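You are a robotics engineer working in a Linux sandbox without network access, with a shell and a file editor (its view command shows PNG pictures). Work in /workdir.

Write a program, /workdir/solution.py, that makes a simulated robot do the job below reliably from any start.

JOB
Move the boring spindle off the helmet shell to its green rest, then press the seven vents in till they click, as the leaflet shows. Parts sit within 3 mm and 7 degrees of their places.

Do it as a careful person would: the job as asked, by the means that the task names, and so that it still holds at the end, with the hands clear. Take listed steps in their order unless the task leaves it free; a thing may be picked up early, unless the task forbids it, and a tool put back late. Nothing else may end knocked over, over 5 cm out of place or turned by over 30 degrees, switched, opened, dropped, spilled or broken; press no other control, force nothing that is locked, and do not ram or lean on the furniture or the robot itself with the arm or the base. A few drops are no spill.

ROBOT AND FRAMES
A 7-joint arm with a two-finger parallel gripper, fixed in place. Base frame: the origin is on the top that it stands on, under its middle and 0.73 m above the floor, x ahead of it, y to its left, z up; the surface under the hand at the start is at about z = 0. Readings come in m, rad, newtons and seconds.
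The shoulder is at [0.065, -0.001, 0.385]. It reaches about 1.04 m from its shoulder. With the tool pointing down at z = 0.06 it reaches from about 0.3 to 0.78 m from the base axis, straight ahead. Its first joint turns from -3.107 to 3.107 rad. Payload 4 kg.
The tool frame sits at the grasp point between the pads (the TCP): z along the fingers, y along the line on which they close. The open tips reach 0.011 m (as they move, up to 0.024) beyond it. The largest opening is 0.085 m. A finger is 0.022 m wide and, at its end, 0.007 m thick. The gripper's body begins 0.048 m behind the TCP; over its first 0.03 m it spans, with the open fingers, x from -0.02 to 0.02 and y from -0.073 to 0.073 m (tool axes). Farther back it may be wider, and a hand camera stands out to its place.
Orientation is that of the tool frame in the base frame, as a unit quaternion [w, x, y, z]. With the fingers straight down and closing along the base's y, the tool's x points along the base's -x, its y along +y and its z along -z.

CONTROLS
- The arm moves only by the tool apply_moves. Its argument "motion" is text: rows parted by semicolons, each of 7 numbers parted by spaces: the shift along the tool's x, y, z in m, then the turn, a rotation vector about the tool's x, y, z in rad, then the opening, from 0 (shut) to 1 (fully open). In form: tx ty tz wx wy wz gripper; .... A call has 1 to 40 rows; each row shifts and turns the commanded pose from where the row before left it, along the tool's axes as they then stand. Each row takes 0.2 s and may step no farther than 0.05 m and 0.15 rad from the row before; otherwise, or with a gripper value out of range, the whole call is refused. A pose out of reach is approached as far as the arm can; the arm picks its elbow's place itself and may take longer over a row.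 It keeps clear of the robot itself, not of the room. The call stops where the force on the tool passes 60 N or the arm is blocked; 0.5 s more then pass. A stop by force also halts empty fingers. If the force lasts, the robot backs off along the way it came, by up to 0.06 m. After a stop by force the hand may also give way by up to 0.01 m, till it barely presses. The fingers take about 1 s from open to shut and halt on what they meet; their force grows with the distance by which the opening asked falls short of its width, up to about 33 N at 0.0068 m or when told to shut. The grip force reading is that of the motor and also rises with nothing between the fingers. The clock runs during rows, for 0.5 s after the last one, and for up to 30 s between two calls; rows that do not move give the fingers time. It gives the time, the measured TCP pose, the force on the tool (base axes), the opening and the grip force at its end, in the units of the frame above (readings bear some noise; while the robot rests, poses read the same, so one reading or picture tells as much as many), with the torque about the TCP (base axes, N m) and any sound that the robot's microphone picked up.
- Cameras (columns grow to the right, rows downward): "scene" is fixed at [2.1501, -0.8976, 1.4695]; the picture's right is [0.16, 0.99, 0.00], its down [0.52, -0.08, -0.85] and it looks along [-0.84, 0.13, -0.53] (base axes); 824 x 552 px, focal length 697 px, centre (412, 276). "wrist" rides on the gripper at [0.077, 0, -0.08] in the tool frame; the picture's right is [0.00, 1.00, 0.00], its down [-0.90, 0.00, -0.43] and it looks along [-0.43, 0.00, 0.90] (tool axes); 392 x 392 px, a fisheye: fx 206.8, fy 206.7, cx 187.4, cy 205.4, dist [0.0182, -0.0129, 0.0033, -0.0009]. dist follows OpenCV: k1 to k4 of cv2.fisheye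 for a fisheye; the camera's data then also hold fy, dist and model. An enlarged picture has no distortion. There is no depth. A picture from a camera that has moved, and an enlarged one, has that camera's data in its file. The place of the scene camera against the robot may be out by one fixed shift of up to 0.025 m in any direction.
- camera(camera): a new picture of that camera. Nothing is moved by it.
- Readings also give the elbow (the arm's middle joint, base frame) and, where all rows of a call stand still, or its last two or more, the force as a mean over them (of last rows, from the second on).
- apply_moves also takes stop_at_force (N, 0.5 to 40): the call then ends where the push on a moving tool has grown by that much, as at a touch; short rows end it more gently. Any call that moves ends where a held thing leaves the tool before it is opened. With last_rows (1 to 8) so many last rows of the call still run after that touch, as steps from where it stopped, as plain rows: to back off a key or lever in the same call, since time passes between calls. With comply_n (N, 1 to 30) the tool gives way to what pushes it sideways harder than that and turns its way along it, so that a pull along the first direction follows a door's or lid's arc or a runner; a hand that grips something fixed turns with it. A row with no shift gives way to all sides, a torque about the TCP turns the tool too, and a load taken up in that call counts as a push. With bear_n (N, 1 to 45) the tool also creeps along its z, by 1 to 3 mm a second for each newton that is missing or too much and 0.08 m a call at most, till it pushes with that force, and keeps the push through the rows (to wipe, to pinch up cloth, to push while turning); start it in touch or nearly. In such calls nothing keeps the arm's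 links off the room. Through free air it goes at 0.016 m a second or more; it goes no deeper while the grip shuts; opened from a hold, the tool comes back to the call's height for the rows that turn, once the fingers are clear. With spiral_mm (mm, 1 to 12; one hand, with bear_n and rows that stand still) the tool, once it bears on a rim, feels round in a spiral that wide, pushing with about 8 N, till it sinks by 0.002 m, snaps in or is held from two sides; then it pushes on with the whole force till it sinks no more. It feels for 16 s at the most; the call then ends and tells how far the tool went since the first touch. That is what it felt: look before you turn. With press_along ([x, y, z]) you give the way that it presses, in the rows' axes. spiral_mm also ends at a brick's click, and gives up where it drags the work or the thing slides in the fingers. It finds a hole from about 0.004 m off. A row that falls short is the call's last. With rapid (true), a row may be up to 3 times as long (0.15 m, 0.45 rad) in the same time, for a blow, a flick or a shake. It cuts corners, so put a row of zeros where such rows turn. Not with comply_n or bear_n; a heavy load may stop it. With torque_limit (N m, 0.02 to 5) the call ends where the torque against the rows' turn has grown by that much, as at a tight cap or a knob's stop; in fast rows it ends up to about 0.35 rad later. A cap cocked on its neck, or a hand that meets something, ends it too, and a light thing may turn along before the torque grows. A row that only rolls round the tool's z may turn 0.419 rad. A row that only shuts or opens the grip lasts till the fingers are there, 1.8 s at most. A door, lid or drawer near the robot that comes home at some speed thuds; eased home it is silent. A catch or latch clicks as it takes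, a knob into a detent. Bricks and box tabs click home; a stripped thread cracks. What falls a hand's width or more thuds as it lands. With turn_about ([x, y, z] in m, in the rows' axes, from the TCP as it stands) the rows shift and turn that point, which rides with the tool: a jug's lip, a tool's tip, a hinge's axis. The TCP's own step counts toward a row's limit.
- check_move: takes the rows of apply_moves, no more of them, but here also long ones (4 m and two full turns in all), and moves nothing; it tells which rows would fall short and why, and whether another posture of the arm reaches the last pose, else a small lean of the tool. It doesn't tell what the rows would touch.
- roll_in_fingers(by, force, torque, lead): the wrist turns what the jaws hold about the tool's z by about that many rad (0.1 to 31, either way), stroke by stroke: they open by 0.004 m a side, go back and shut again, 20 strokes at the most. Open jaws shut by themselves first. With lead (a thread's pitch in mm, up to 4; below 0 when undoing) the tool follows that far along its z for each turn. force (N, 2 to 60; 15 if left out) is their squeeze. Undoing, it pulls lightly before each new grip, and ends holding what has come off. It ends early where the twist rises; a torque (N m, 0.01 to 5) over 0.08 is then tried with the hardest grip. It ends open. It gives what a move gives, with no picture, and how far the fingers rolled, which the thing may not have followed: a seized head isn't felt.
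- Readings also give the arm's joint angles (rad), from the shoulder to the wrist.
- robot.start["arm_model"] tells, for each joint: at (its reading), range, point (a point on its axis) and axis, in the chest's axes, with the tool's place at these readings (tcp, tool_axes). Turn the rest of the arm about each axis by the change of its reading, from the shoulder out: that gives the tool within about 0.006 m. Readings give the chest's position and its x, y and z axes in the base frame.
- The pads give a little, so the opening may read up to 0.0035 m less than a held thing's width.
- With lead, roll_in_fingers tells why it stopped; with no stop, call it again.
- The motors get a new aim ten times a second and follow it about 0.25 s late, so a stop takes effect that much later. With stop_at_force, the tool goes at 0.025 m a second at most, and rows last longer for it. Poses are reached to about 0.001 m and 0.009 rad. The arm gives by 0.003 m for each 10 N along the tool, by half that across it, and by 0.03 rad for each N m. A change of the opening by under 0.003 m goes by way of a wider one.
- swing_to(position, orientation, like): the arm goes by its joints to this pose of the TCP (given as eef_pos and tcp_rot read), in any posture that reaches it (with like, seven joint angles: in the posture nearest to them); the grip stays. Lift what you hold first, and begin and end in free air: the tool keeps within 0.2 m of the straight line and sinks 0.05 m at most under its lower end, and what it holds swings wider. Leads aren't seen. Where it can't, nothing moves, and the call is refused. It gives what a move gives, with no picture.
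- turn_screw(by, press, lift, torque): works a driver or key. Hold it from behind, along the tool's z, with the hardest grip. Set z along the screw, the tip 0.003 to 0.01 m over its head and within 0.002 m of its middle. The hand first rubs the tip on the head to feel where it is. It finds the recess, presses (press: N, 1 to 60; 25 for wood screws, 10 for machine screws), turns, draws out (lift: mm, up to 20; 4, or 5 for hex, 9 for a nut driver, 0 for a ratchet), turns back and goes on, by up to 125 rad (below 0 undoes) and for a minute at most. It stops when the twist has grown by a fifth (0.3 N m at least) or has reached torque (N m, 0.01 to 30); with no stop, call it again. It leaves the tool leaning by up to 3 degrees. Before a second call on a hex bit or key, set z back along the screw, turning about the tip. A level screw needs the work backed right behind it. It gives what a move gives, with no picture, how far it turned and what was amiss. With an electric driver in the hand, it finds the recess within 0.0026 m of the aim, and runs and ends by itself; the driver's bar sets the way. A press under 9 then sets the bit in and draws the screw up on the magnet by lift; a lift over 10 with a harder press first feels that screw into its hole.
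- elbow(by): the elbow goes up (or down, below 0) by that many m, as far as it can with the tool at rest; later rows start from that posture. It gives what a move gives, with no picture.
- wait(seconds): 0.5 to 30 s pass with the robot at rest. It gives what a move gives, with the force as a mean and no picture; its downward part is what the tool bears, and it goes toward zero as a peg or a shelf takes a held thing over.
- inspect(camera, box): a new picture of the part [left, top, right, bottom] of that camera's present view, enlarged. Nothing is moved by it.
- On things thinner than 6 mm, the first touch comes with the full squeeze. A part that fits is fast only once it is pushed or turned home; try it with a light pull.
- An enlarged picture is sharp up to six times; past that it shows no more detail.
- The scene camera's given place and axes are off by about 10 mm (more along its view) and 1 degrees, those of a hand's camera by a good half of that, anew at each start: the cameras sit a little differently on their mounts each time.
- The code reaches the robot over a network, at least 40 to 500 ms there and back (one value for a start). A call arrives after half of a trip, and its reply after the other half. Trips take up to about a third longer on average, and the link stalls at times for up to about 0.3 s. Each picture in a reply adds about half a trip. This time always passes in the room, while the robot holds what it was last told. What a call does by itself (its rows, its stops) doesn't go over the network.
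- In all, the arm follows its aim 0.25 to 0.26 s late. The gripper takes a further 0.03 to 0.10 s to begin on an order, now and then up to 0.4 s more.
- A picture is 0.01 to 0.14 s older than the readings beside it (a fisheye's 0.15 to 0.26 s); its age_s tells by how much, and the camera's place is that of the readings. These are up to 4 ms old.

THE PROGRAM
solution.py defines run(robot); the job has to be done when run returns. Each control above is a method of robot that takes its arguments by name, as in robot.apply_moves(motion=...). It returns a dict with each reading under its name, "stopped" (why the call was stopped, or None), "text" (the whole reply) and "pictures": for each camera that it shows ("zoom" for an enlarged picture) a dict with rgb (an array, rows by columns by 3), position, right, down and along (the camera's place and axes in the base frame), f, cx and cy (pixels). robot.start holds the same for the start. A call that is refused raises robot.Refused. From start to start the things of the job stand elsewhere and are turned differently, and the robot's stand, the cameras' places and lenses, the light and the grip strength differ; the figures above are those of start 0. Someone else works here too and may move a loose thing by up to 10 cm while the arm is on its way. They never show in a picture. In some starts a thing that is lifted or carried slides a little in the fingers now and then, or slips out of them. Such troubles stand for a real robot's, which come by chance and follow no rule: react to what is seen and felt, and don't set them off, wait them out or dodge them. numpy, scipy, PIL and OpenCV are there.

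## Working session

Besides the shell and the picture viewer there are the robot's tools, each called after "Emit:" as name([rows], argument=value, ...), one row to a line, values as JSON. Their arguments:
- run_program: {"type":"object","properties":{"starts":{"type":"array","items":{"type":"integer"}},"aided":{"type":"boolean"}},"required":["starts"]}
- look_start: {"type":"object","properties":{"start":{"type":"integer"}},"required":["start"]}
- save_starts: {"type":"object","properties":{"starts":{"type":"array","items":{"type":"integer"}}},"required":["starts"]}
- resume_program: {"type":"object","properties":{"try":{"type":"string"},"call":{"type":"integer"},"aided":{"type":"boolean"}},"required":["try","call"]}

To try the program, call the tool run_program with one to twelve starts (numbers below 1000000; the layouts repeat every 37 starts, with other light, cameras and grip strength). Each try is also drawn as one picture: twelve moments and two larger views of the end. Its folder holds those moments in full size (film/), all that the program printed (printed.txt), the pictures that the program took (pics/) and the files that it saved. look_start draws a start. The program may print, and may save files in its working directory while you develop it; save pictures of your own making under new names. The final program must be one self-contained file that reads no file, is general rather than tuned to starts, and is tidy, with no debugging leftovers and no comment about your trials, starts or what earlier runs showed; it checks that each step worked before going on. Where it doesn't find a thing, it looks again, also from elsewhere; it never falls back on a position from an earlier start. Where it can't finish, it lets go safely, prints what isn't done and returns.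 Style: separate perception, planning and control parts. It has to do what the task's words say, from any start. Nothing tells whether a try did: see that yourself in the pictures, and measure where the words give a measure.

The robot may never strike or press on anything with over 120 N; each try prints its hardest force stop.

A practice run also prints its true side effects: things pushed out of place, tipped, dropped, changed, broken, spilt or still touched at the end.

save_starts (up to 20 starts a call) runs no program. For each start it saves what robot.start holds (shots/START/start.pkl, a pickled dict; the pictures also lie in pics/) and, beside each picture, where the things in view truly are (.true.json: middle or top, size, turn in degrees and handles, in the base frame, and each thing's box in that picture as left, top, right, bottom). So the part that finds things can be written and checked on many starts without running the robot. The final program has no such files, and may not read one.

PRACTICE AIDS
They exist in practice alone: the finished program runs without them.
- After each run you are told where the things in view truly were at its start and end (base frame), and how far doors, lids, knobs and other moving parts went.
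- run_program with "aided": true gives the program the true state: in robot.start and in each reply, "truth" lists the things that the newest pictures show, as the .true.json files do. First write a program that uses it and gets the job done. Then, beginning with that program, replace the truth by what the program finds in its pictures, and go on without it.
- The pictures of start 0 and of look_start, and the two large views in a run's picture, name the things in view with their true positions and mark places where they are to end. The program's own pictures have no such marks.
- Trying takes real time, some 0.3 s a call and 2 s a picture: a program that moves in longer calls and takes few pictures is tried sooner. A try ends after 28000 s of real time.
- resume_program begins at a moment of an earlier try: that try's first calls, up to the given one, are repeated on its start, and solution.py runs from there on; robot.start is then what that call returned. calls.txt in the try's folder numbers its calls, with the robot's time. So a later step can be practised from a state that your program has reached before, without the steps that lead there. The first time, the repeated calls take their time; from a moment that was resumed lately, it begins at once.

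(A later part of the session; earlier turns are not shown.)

View /workdir/view/a.png

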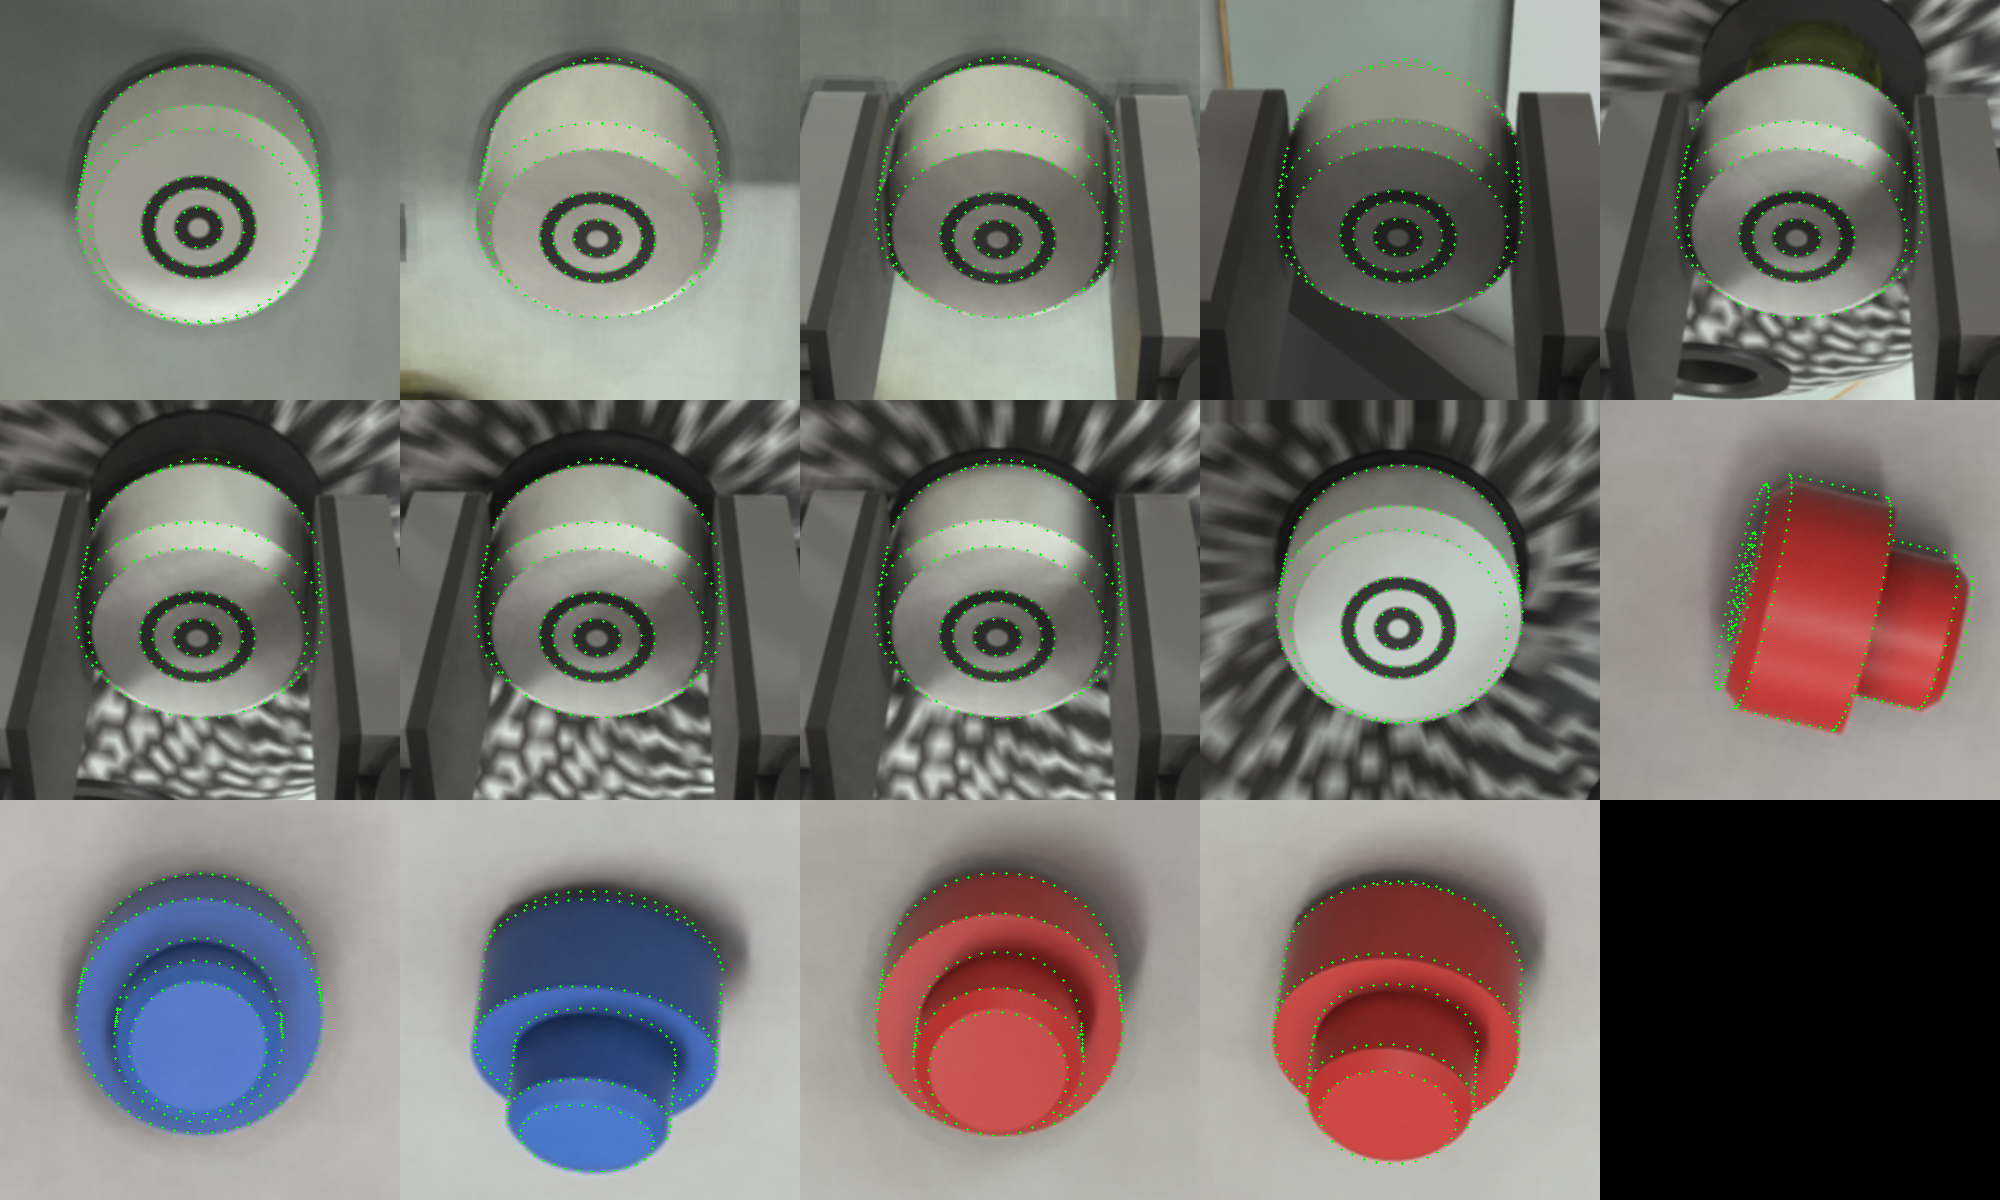

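```bash
cd /workdir; ls; ls src tools runs view | head -120; cat src/00_head.py src/10_cam.py src/12_vent.py
```

```text
pics
runs
shots
solution.py
src
start0
tools
view
runs:
002_start1
004_start0
005_start3
006_start8
007_start8
008_start8
009_start3

src:
00_head.py
10_cam.py
12_vent.py

tools:
ba.py
lib.py
lib2.py
mont.py
ortho.py
ortho2.py
recon1.py
recon2.py
recon3.py
show.py
summ.py
tvent.py

view:
a.png
b.png
fits.pkl
he8.npy
w0.png
"""Vented helmet shell: park the boring spindle on its rest, then press the seven vents in.

Sections: geometry and part drawings, perception, planning, control, the job.
Lengths are in m and angles in rad; coordinates are the base frame's unless named otherwise.
"""
from dataclasses import dataclass, replace

import cv2
import numpy as np
from scipy.ndimage import map_coordinates, maximum_filter
from scipy.optimize import least_squares
from scipy.sparse.csgraph import dijkstra
from scipy.spatial.transform import Rotation

# ======================================================================================
# Geometry and part drawings
# ======================================================================================

EX, EY, UP = np.eye(3)


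def norm(v):
    return np.linalg.norm(v, axis=-1)


def unit(v):
    v = np.asarray(v, float)
    return v / np.maximum(norm(v), 1e-12)[..., None]


def dot(a, b):
    return (a * b).sum(-1)


def angle(a, b):
    return np.arccos(np.clip(dot(unit(a), unit(b)), -1, 1))


def turn(vector):
    """Rotation matrices of rotation vectors."""
    return Rotation.from_rotvec(vector).as_matrix()


def turn_about(axis, angles):
    return turn(np.multiply.outer(angles, axis))


def turn_onto(a, b):
    """The least rotation that takes direction a onto direction b."""
    axis = np.cross(a, b)
    return turn((unit(axis) if norm(axis) > 1e-9 else across(a)[0]) * angle(a, b))


def across(axis):
    """Two unit vectors square to the axis and to each other; the first one is level."""
    first = unit(np.cross(UP, axis)) if norm(axis[:2]) > 1e-6 else EY
    return first, np.cross(axis, first)


def spokes(axis, count):
    a, b = across(axis)
    t = np.linspace(0, 2 * np.pi, count, endpoint=False)[:, None]
    return np.cos(t) * a + np.sin(t) * b


def grid(*axes):
    return np.stack(np.meshgrid(*axes, indexing="ij"), -1).reshape(-1, len(axes))


@dataclass
class Frame:
    """A place and three axes (the columns of R)."""
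    p: np.ndarray
    R: np.ndarray

    def out(self, local):
        return self.p + np.asarray(local) @ self.R.T

    def local(self, points):
        return (points - self.p) @ self.R

    def shifted(self, by):
        return Frame(self.p + by, self.R)


def level_frame(x, y, yaw):
    return Frame(np.array([x, y, 0.0]), turn(UP * yaw))


@dataclass
class Vent:
    """A vent: the middle of its head, and its axis from the stem to the head."""
    centre: np.ndarray
    axis: np.ndarray
    colour: str = ""
    score: float = 0.0

    def within(self, frame):
        return replace(self, centre=frame.local(self.centre), axis=self.axis @ frame.R)

    def out_of(self, frame):
        return replace(self, centre=frame.out(self.centre), axis=frame.R @ self.axis)

    def middle_height(self):
        """How high the head's middle stands over the vent's lowest point."""
        up = self.axis[2]
        return max(r * np.sqrt(max(0.0, 1 - up * up)) - h * up for r, h in VENT_PROFILE)


# The vent's outline as (radius, height over the middle of the head), from stem to top.
VENT_PROFILE = [(0.0065, -0.016), (0.008, -0.014), (0.008, -0.006), (0.012, -0.006),
                (0.012, 0.004), (0.0105, 0.006)]
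VENT_TARGET_RINGS = (0.0022, 0.0043, 0.0055)
HEAD_RADIUS, HEAD_HALF, STEM_RADIUS, STEM_LENGTH = 0.012, 0.006, 0.008, 0.010


# ======================================================================================
# Perception
# ======================================================================================

class Picture:
    """An image with its camera. `mount` is the camera's error: a shift and a turn."""

    def __init__(self, data, mount=np.zeros(6)):
        self.data = data
        self.rgb = np.asarray(data["rgb"], np.float32)
        axes = Rotation.from_matrix(np.c_[data["right"], data["down"], data["along"]])
        self.given = Frame(np.array(data["position"], float), axes.as_matrix())
        self.camera = Frame(self.given.out(mount[:3]), self.given.R @ turn(mount[3:]))
        self.focal = np.array([data["f"], data.get("fy", data["f"])])
        self.middle = np.array([data["cx"], data["cy"]]) - 0.5
        self.fisheye = data.get("model") == "fisheye"

    def _stretch(self, theta):
        return np.polyval(np.r_[self.data["dist"][::-1], 1], theta ** 2)

    def project(self, points):
        v = self.camera.local(points)
        if not self.fisheye:
            return v[..., :2] / np.maximum(v[..., 2:], 1e-6) * self.focal + self.middle
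        theta = np.arctan2(norm(v[..., :2]), v[..., 2])
        return unit(v[..., :2]) * (theta * self._stretch(theta))[..., None] * self.focal + self.middle

    def rays(self, pixels):
        xy = (np.asarray(pixels, float) - self.middle) / self.focal
        if not self.fisheye:
            return unit(np.concatenate([xy, np.ones_like(xy[..., :1])], -1)) @ self.camera.R.T
        theta = norm(xy)
        for _ in range(6):
            theta = norm(xy) / self._stretch(theta)
        theta = theta[..., None]
        return np.concatenate([unit(xy) * np.sin(theta), np.cos(theta)], -1) @ self.camera.R.T

    def on_plane(self, pixels, height):
        rays = self.rays(pixels)
        return self.camera.p + rays * (height - self.camera.p[2]) / rays[..., 2:]

    def shows(self, points, border=4):
        pixels = self.project(points)
        inside = np.all((pixels > border) & (pixels < np.array(self.rgb.shape[1::-1]) - border), -1)
        return inside & (angle(points - self.camera.p, self.camera.R[:, 2]) < 1.02)

    def colours(self, points):
        """The colours seen at an (n, m, 3) array of points."""
        pixels = self.project(points).astype(np.float32)
        return cv2.remap(self.rgb, pixels, None, cv2.INTER_LINEAR, borderMode=cv2.BORDER_REPLICATE)

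    def patch(self, point, step, half):
        """A pinhole picture aimed at the point, with `step` m to a pixel there."""
        along = unit(point - self.camera.p)
        right = unit(np.cross(self.camera.R[:, 1], along))
        down = np.cross(along, right)
        distance = norm(point - self.camera.p)
        fine = max(1, int(round(step * self.focal[0] / distance)))
        size = 2 * int(half / step)
        offsets = (np.arange(size * fine) + 0.5 - size * fine / 2) * step / fine
        rgb = self.colours(point + offsets[None, :, None] * right + offsets[:, None, None] * down)
        return Picture(dict(rgb=cv2.resize(rgb, (size, size), interpolation=cv2.INTER_AREA),
                            position=self.camera.p, right=right, down=down, along=along,
                            f=distance / step, cx=size / 2, cy=size / 2))


def sample(image, pixels):
    return map_coordinates(image, [pixels[..., 1], pixels[..., 0]], order=1, mode="nearest")


def hidden_by_cylinder(points, eye, radius, low, high):
    """Whether a cylinder on the z axis lies between the points and the eye."""
    ray = eye - points
    rise = np.where(np.abs(ray[:, 2]) < 1e-9, 1e-9, ray[:, 2])
    t0, t1 = np.sort([(low - points[:, 2]) / rise, (high - points[:, 2]) / rise], axis=0)
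    t0 = np.maximum(t0, 0)
    t = np.clip(-dot(points[:, :2], ray[:, :2]) / (dot(ray[:, :2], ray[:, :2]) + 1e-12), t0, t1)
    return (t1 > t0) & (norm(points[:, :2] + ray[:, :2] * t[:, None]) < radius)


def vent_outline():
    """Points on the vent's circular edges in its own frame: their tangents, the normals of
    the two faces that meet there, and how clearly each edge shows."""
    profile = np.array([(0, VENT_PROFILE[0][1])] + VENT_PROFILE + [(0, HEAD_HALF)])
    faces = unit(np.diff(profile, axis=0))[:, ::-1] * [1, -1]
    edges = [(*corner, faces[i], faces[i + 1], 1.0) for i, corner in enumerate(VENT_PROFILE)]
    edges[2] = (*VENT_PROFILE[2], faces[3], faces[3], 0.3)
    edges += [(r, HEAD_HALF, faces[-1], faces[-1], 1.0) for r in VENT_TARGET_RINGS]
    parts = []
    for r, h, face_a, face_b, weight in edges:
        out = spokes(UP, int(r * 5000))
        parts.append((out * r + UP * h, np.cross(UP, out), out * face_a[0] + UP * face_a[1],
                      out * face_b[0] + UP * face_b[1], np.full(len(out), weight)))
    return [np.concatenate(column) for column in zip(*parts)]


VENT_OUTLINE = vent_outline()


def vent_edges(vent, eye):
    """Points, tangents and weights of the edges of a vent that are seen from the eye."""
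    frame = Frame(vent.centre, np.c_[(*across(vent.axis), vent.axis)])
    eye = frame.local(eye)
    points, tangents, face_a, face_b, weights = VENT_OUTLINE
    sight = unit(eye - points)
    seen = np.maximum(dot(sight, face_a), dot(sight, face_b)) > 0.03
    points, tangents, weights = points[seen], tangents[seen], weights[seen]
    for (radius, low), (_, high) in (VENT_PROFILE[1:3], VENT_PROFILE[3:5]):
        if norm(eye[:2]) > 2 * radius:
            graze = np.arccos(radius / norm(eye[:2]))
            for bearing in np.arctan2(eye[1], eye[0]) + np.array([graze, -graze]):
                side = grid([radius * np.cos(bearing)], [radius * np.sin(bearing)],
                            np.linspace(low, high, 10)[1:-1])
                points, tangents = np.r_[points, side], np.r_[tangents, np.tile(UP, (8, 1))]
                weights = np.r_[weights, np.ones(8)]
    on_stem = norm(points[:, :2]) < STEM_RADIUS + 1e-4
    on_stem &= points[:, 2] < 0
    seen = ~(on_stem & hidden_by_cylinder(points, eye, HEAD_RADIUS, -HEAD_HALF + 1e-4, 0.005))
    seen &= ~hidden_by_cylinder(points, eye, STEM_RADIUS - 2e-4, -0.0145, -HEAD_HALF)
    return frame.out(points[seen]), tangents[seen] @ frame.R.T, weights[seen]


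class EdgeMap:
    """The strength and direction of the colour edges of a patch."""

    def __init__(self, patch, blur, spread):
        self.patch = patch
        image = cv2.GaussianBlur(np.log(patch.rgb + 30), (0, 0), blur)
        gx, gy = (cv2.Sobel(image, cv2.CV_32F, *order, scale=0.125) for order in ((1, 0), (0, 1)))
        tensor = np.dstack([dot(gx, gx) - dot(gy, gy), 2 * dot(gx, gy), dot(gx, gx) + dot(gy, gy)])
        self.tensor = cv2.GaussianBlur(tensor, (0, 0), 0.5)
        floor = max(0.02 ** 2, 4 * np.median(self.tensor[..., 2]))
        self.direction = cv2.GaussianBlur(self.tensor[..., :2] / (self.tensor[..., 2:] + floor),
                                          (0, 0), spread)

    def outline(self, vent):
        """The vent's edges in the patch: points, pixels, normals, doubled normals, weights."""
        points, tangents, weights = vent_edges(vent, self.patch.camera.p)
        pixels = self.patch.project(points)
        along = self.patch.project(points + tangents * 1e-4) - pixels
        normals = unit(along)[:, ::-1] * [1, -1]
        doubled = np.c_[normals[:, 0] ** 2 - normals[:, 1] ** 2, 2 * normals[:, 0] * normals[:, 1]]
        weights = weights * norm(along)
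        return points, pixels, normals, doubled, weights / weights.sum()

    def score(self, vent):
        """From 0 (chance) to 1: how well the picture's edges follow the vent's."""
        _, pixels, _, doubled, weights = self.outline(vent)
        return float(sum(weights @ (sample(self.direction[..., k], pixels) * doubled[:, k])
                         for k in (0, 1)))

    def slide(self, vent, reach):
        """The vent shifted across the view, by `reach` at most, to where it fits best."""
        _, pixels, _, doubled, weights = self.outline(vent)
        camera = self.patch.camera
        step = camera.local(vent.centre)[2] / self.patch.focal[0]
        n = int(reach / step)
        corner = np.round(pixels).astype(int)
        padded = cv2.copyMakeBorder(self.direction, *[n + 16] * 4, cv2.BORDER_CONSTANT)
        low, high = corner.min(0), corner.max(0)
        template = np.zeros((*(high - low + 1)[::-1], 2), np.float32)
        np.add.at(template, tuple((corner - low).T[::-1]), doubled * weights[:, None])
        window = padded[low[1] + 16:high[1] + 17 + 2 * n, low[0] + 16:high[0] + 17 + 2 * n]
        _, score, _, best = cv2.minMaxLoc(cv2.matchTemplate(window, template, cv2.TM_CCORR))
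        shift = camera.R[:, :2] @ (np.array(best) - n) * step
        return replace(vent, centre=vent.centre + shift, score=score)

    def settle(self, vent, reaches, freedom):
        """Draw the vent's edges onto the nearest ones of the picture. The columns of
        `freedom` are the ways (shift, then turn) in which it may move."""
        for reach in reaches:
            points, pixels, normals, doubled, weights = self.outline(vent)
            offsets = np.linspace(-reach, reach, 21)
            line = pixels[:, None] + normals[:, None] * offsets[:, None]
            strength = sum(sample(self.tensor[..., k], line) * doubled[:, k, None] for k in (0, 1))
            strength = np.sqrt(np.maximum(strength, 0))
            peaks = (strength[:, 1:-1] >= strength[:, :-2]) & (strength[:, 1:-1] > strength[:, 2:])
            merit = peaks * np.sqrt(strength[:, 1:-1]) * np.exp(-(offsets[1:-1] / reach) ** 2)
            best, rows = merit.argmax(1) + 1, np.arange(len(pixels))
            before, top, after = (strength[rows, best + k] for k in (-1, 0, 1))
            miss = offsets[best] + 0.05 * reach * (after - before) / (2 * top - before - after + 1e-9)
            weights = weights * peaks[rows, best - 1] * top ** 2 / (top ** 2 + 0.015 ** 2)
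            moves = [way[:3] + np.cross(way[3:], points - vent.centre) for way in freedom.T]
            slopes = np.array([dot(self.patch.project(points + move * 1e-3) - pixels, normals)
                               for move in moves]).T * 1e3
            change = np.zeros(freedom.shape[1])
            for _ in range(4):
                trust = weights / (1 + ((miss - slopes @ change) / (0.3 * reach)) ** 2)
                normal = slopes.T @ (slopes * trust[:, None]) + 0.002 * np.eye(len(change))
                change = np.linalg.solve(normal, slopes.T @ (miss * trust))
            change = freedom @ change
            vent = replace(vent, centre=vent.centre + change[:3], axis=turn(change[3:]) @ vent.axis)
        return replace(vent, score=self.score(vent))


FREE = np.diag([0.001] * 3 + [0.1] * 3)


def fit_vent(picture, guesses, reach, freedom=FREE):
    """The vent that fits the picture best, from guesses that are within `reach` of it."""
    point = np.mean([guess.centre for guess in guesses], axis=0)
    coarse = EdgeMap(picture.patch(point, 0.0005, reach + 0.026), 0.8, 0.9)
    found = sorted((coarse.slide(guess, reach) for guess in guesses), key=lambda v: -v.score)
    rivals = []
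    for vent in found:
        if len(rivals) < 6 and all(angle(vent.axis, other.axis) > 0.3 for other in rivals):
            rivals.append(vent)
    step = max(0.00015, 0.7 * norm(point - picture.camera.p) / picture.focal[0])
    step = min(step, 0.0004)
    fits = []
    for vent in rivals:
        fine = EdgeMap(picture.patch(vent.centre, step, 0.025), 1.0, 0.6)
        fits.append(fine.settle(vent, np.array([1.2, 1.0, 0.8, 0.6, 0.5, 0.4]) * 1e-3 / step, freedom))
    best = max(fits, key=lambda v: v.score)
    return replace(best, colour=vent_colour(picture, best))


def vent_colour(picture, vent):
    sight = unit(vent.centre - picture.camera.p)
    disc = vent.centre + spokes(sight, 16) * np.array([0.002, 0.004, 0.006, 0.007])[:, None, None]
    rgb = np.median(picture.colours(disc).reshape(-1, 3), axis=0)
    hue, saturation, _ = cv2.cvtColor(rgb[None, None] / 255, cv2.COLOR_RGB2HSV)[0, 0]
    if saturation < 0.33:
        return "white"
    for name, (middle, width) in VENT_HUES.items():
        if abs((hue - middle + 180) % 360 - 180) < width:
            return name
    return ""


VENT_HUES = {"red": (0, 20), "yellow": (50, 20), "blue": (220, 30)}
```

```bash
cd /workdir; cat tools/tvent.py; cat tools/lib2.py; cat tools/recon3.py
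```

```text
import sys,pickle,time,json,glob
exec(''.join(open(f).read() for f in sorted(glob.glob('src/[01]*.py'))))
np.set_printoptions(precision=4,suppress=True,linewidth=160)
from PIL import Image
def sphere(n):
    k=np.arange(n)+0.5; z=1-2*k/n; t=k*np.pi*(3-5**.5); return np.c_[np.sqrt(1-z*z)*np.cos(t),np.sqrt(1-z*z)*np.sin(t),z]
def draw(pic,v):
    pa=pic.patch(v.centre,0.0001,0.02); im=np.clip(pa.rgb*(200/np.percentile(pa.rgb,98)),0,255).astype(np.uint8)
    for u in pa.project(vent_edges(v,pa.camera.p)[0]): cv2.circle(im,(int(round(u[0])),int(round(u[1]))),1,(0,255,0),-1)
    return im
if __name__=='__main__':
    he=np.load('view/he8.npy'); out=[]
    cases=[]
    P=pickle.load(open('runs/008_start8/pics.pkl','rb'))
    for p in P:
        t,R=p['tool']; c={'pre':np.array([.307,.262,.026]),'at':np.array([.307,.262,.026]),'after':np.array([.453,.01,.188])}.get(p['tag'],t+R@[0,0,0.0195])
        cases.append((Picture(p,he),c,(t,R),p['tag']))
    def ld(f):
        d=json.load(open(f+'.json')); d={k:np.array(v) if isinstance(v,list) else v for k,v in d.items()}; d['rgb']=np.array(Image.open(f+'.png').convert('RGB')); return Picture(d)
    for f,c in (('runs/005_start3/pics/014_zoom',[.237,.126,.012]),('runs/005_start3/pics/019_zoom',[.451,.092,.006]),('runs/009_start3/pics/095_zoom',[.451,.092,.006]),('runs/009_start3/pics/100_zoom',[.559,.117,.006]),('runs/009_start3/pics/106_zoom',[.559,.117,.006])):
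        cases.append((ld(f),np.array(c),None,f[-8:]))
    fits=[]
    for pic,c,tool,tag in cases:
        t0=time.time(); v=fit_vent(pic,[Vent(c,a) for a in sphere(300)],0.012)
        print(tag,v,round(time.time()-t0,2),v.within(Frame(*tool)).centre if tool else '')
        out.append(draw(pic,v)); fits.append((pic,v))
    while len(out)%5: out.append(out[0]*0)
    Image.fromarray(np.vstack([np.hstack(out[i:i+5]) for i in range(0,len(out),5)])).save('view/a.png')
    pickle.dump([(p.data,p.camera.p,p.camera.R,v.centre,v.axis) for p,v in fits],open('view/fits.pkl','wb'))
import numpy as np, cv2, pickle
from scipy.spatial.transform import Rotation as Rot
np.set_printoptions(precision=4,suppress=True,linewidth=160)
def quat_R(q): return Rot.from_quat([q[1],q[2],q[3],q[0]]).as_matrix()
def R_quat(R):
    q=Rot.from_matrix(R).as_quat(); return [float(q[3]),float(q[0]),float(q[1]),float(q[2])]
def unit(v): v=np.asarray(v,float); return v/np.linalg.norm(v)
def rv(w): return Rot.from_rotvec(w).as_matrix()
def down(yaw,tilt=0):
    return rv([0,0,yaw])@np.diag([-1.,1,-1])@rv([0,tilt,0])
def project(pic,P):
    P=np.atleast_2d(P)-pic['position']
    x,y,z=P@pic['right'],P@pic['down'],P@pic['along']
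    if pic.get('model')=='fisheye':
        r=np.hypot(x,y); th=np.arctan2(r,z); k=pic['dist']
        td=th*(1+k[0]*th**2+k[1]*th**4+k[2]*th**6+k[3]*th**8)
        s=td/np.maximum(r,1e-9)
        return np.c_[pic['f']*x*s+pic['cx'],pic['fy']*y*s+pic['cy']]
    return np.c_[pic['f']*x/z+pic['cx'],pic['f']*y/z+pic['cy']]
class Arm:
    def __init__(s,robot):
        s.r=robot; s.last=robot.start; s.g=1.0; s.pics=[]
    @property
    def p(s): return np.array(s.last['eef_pos'])
    @property
    def R(s): return quat_R(s.last['tcp_rot'])
    def rows(s,p,R,g,step=0.045,ang=0.14):
        d=np.asarray(p)-s.p; w=Rot.from_matrix(s.R.T@R).as_rotvec()
        n=max(1,int(np.ceil(max(np.linalg.norm(d)/step,np.linalg.norm(w)/ang))))
        out=[];Rc=s.R.copy()
        for i in range(n):
            out.append(list(Rc.T@d/n)+list(w/n)+[g]); Rc=Rc@rv(w/n)
        return out
    def txt(s,rows): return ';'.join(' '.join(f'{x:.6f}' for x in r) for r in rows)
    def send(s,rows,**kw):
        s.last=s.r.apply_moves(motion=s.txt(rows),**kw); return s.last
    def go(s,p,R=None,g=None,step=0.045,ang=0.14,**kw):
        R=s.R if R is None else R; s.g=s.g if g is None else g
        rows=s.rows(p,R,s.g,step,ang)
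        for i in range(0,len(rows),40): s.send(rows[i:i+40],**kw)
        print('go',np.round(p,4),'err',((s.p-p)*1000).round(1),(Rot.from_matrix(R.T@s.R).as_rotvec()*1000).round(0),s.last['stopped'],s.last['contact_force'],s.last['joint angles'],s.last['time_s'])
        return s.last
    def grip(s,g):
        s.g=g; s.send([[0]*6+[g]]); print('grip',s.last['gripper_width'],s.last['grip_force'],s.last['stopped']); return s.last
    def snap(s,tag=''):
        p=s.r.camera(camera='wrist')['pictures']['wrist']; s.keep(p,tag); return p
    def keep(s,p,tag):
        p=dict(p); p['tool']=(s.p,s.R); p['tag']=tag; p['width']=s.last['gripper_width']; s.pics.append(p); pickle.dump(s.pics,open('pics.pkl','wb'))
    def zoom(s,P,half,tag=''):
        R,p=s.R,s.p
        w=dict(s.r.start['pictures']['wrist']); w['position']=p+R@[0.077,0,-0.08]; w['right']=R@[0,1,0]; w['down']=R@[-0.9027,0,-0.4302]; w['along']=R@[-0.4302,0,0.9027]
        u=np.clip(project(w,P)[0],half,392-half)
        r=s.r.inspect(camera='wrist',box=[int(u[0]-half),int(u[1]-half),int(u[0]+half),int(u[1]+half)])
        s.keep(r['pictures']['zoom'],tag); return r['pictures']['zoom']
    def scene(s,P,half):
        w=s.r.start['pictures']['scene']; u=project(w,P)[0]; h=half*w['f']/np.linalg.norm(P-w['position'])
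        return s.r.inspect(camera='scene',box=[int(max(0,u[0]-h*1.5)),int(max(0,u[1]-h)),int(min(824,u[0]+h*1.5)),int(min(552,u[1]+h))])
class Kin:
    def __init__(s,start):
        m=start['arm_model']; c=np.array(start['chest position'])
        s.at=np.array(m['at']); s.pt=np.array(m['point'])+c; s.ax=np.array([unit(a) for a in m['axis']]); s.lim=np.array(m['range'])
        s.tcp=np.array(m['tcp'])+c; s.R0=Rot.from_matrix(np.array(m['tool_axes']).T).as_matrix()
    def fk(s,q):
        R=np.eye(3);t=np.zeros(3);P=[];A=[]
        for i in range(7):
            P.append(R@s.pt[i]+t);A.append(R@s.ax[i])
            Q=rv(s.ax[i]*(q[i]-s.at[i])); t=t+R@(s.pt[i]-Q@s.pt[i]); R=R@Q
        return R@s.tcp+t,R@s.R0,np.array(P),np.array(A)
    def ik(s,p,R,q):
        q=np.array(q,float); free=[0,1,3,4,5,6]
        for _ in range(100):
            x,Q,P,A=s.fk(q); e=np.r_[p-x,Rot.from_matrix(R@Q.T).as_rotvec()]
            if np.linalg.norm(e)<1e-5: break
            J=np.vstack([np.cross(A,x-P).T,A.T])[:,free]
            d=np.linalg.solve(J.T@J+1e-4*np.eye(6),J.T@e); q[free]+=d*min(1,0.4/np.abs(d).max())
        return (q+np.pi)%(2*np.pi)-np.pi
class Arm2(Arm):
    def __init__(s,robot):
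        super().__init__(robot); s.cp=s.p; s.cR=s.R; s.k=Kin(robot.start)
    def rows(s,p,R,g,step=0.045,ang=0.14):
        d=np.asarray(p)-s.cp; w=Rot.from_matrix(s.cR.T@R).as_rotvec()
        n=max(1,int(np.ceil(max(np.linalg.norm(d)/step,np.linalg.norm(w)/ang))))
        out=[];Rc=s.cR.copy()
        for i in range(n):
            out.append(list(Rc.T@d/n)+list(w/n)+[g]); Rc=Rc@rv(w/n)
        return out
    def go(s,p,R=None,g=None,**kw):
        R=s.cR if R is None else R
        r=super().go(p,R,g,**kw); s.cp=np.array(p,float); s.cR=R
        if r['stopped'] or kw.get('bear_n'): s.cp=s.p; s.cR=s.R
        if 'sound' in r['text'] or 'click' in r['text'] or r['stopped']: print('   ',r['text'].replace('\n',' | '))
        return r
    def swing(s,p,R):
        az=np.arctan2(p[1],p[0]-0.06)
        q=s.k.ik(np.array(p),R,[az,0.4,0,1.4,0,1.3,0])
        t=s.last['time_s']
        s.last=s.r.swing_to(position=[float(x) for x in p],orientation=R_quat(R),like=[float(x) for x in q]); s.cp=np.array(p,float);s.cR=R
        print('swing',q,s.last['joint angles'],(s.p-p)*1000,round(s.last['time_s']-t,1),(s.k.fk(s.last['joint angles'])[0]-s.p)*1000)
import sys; sys.path.insert(0,'tools')
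from ba import *
pics=[p for p in pickle.load(open('runs/007_start8/pics.pkl','rb')) if p['tag'] in('w','helmet')]
n7=len(pics); pics+=pickle.load(open('runs/006_start8/pics.pkl','rb'))
for p in pics: p['cx']-=.5;p['cy']-=.5
c0=np.array([0.453,0.01,0]); Rj=rv([0,0,-np.pi/4]); Z=np.array([0,0,1.])
he=np.load('view/he8.npy')
H=np.array([[0,0,.181,0,0],[-.0535,.03,.1667,-.42,.35],[-.0535,-.03,.1667,-.42,-.35],[-.001,.05,.167,0,.7],[-.001,-.05,.167,0,-.7],[.0497,.0295,.1667,.46,.39],[.0497,-.0295,.1667,.46,-.39]])
F=np.array([[-0.2288,-0.1115,0.022,0.0083],[-0.229,-0.0415,0.022,0.0083],[-0.2292,0.0287,0.022,0.0082],[-0.2297,0.0989,0.022,0.0083],[0.2934,-0.1054,0.022,0.0079],[0.2923,-0.035,0.022,0.0084],[0.2921,0.0352,0.022,0.0084],[0.1914,0.0852,0.146,0.024]])
rad=np.array([0.0134])
RN=np.array([np.c_[p['right'],p['down'],p['along']] for p in pics]); PN=np.array([p['position'] for p in pics]); FF=np.array([p['f'] for p in pics])
for it,w in enumerate((0.003,0.002,0.001,0.0008)):
    obs=[];Q=[corrected(p,he) for p in pics]
    for i,q in enumerate(Q):
        rgb=q['rgb'].astype(float); gray=rgb.mean(2); green=rgb[...,1]-0.5*(rgb[...,0]+rgb[...,2])
        for j,f in enumerate(F):
            c=c0+Rj@f[:3]; u=project(q,c)[0]
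            if not(20<u[0]<372 and 20<u[1]<372) or (c-q['position'])@q['along']<0 or (j==7 and i<n7): continue
            im,pol=(gray,1) if j<7 else (green,-1)
            c,s=coarse(q,im,c,Z,f[3],pol,0.002)
            if s>(45 if j<7 else 15): obs.append((i,j+7,edges(q,im,c,Z,f[3],pol,0.003)))
        if q.get('model') or i>=n7: continue
        for j,h in enumerate(H):
            c=c0+Rj@h[:3]; n=Rj@unit([h[3],h[4],1]); u=project(q,c)[0]
            if not(20<u[0]<372 and 20<u[1]<372) or n@unit(q['position']-c)<0.4: continue
            obs.append((i,j,edges(q,gray,c,n,rad[0],1,w)))
    I=np.concatenate([[i]*len(u) for i,j,u in obs]).astype(int); Jx=np.concatenate([[j]*len(u) for i,j,u in obs]).astype(int)
    D=np.vstack([rays(pics[i],u)@np.linalg.inv(RN[i]).T for i,j,u in obs])
    def fun(x):
        H=x[7:42].reshape(7,5); F=x[42:].reshape(8,4)
        C=np.vstack([H[:,:3],F[:,:3]])@Rj.T+c0; N=np.vstack([np.c_[H[:,3:],np.ones(7)],[Z]*8])@Rj.T; N/=np.linalg.norm(N,axis=1)[:,None]; r=np.r_[[x[6]]*7,F[:,3]]
        d=np.einsum('nij,nj->ni',RN[I],D@rv(x[3:6]).T); o=(PN+RN@x[:3])[I]; c=C[Jx];n=N[Jx]
        t=((c-o)*n).sum(1)/(d*n).sum(1); X=o+d*t[:,None]-c; rho=np.linalg.norm(X,axis=1); e=X/rho[:,None]
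        m=np.cross(d,np.cross(n,e)); m/=np.linalg.norm(m,axis=1)[:,None]
        return np.r_[(rho-r[Jx])*np.abs((m*e).sum(1))/t*FF[I],(F[:7,2]-0.022)*1e5]
    s=least_squares(fun,np.r_[he,rad,H.ravel(),F.ravel()],loss='cauchy',f_scale=0.3 if it else 2,x_scale='jac',max_nfev=25)
    x=s.x; he=x[:6];rad=x[6:7];H=x[7:42].reshape(7,5);F=x[42:].reshape(8,4)
    print(len(obs),np.median(np.abs(s.fun)),he,rad)
print(H,F); print(np.degrees(np.arctan(np.hypot(H[:,3],H[:,4]))))
np.save('view/he8.npy',he)
```

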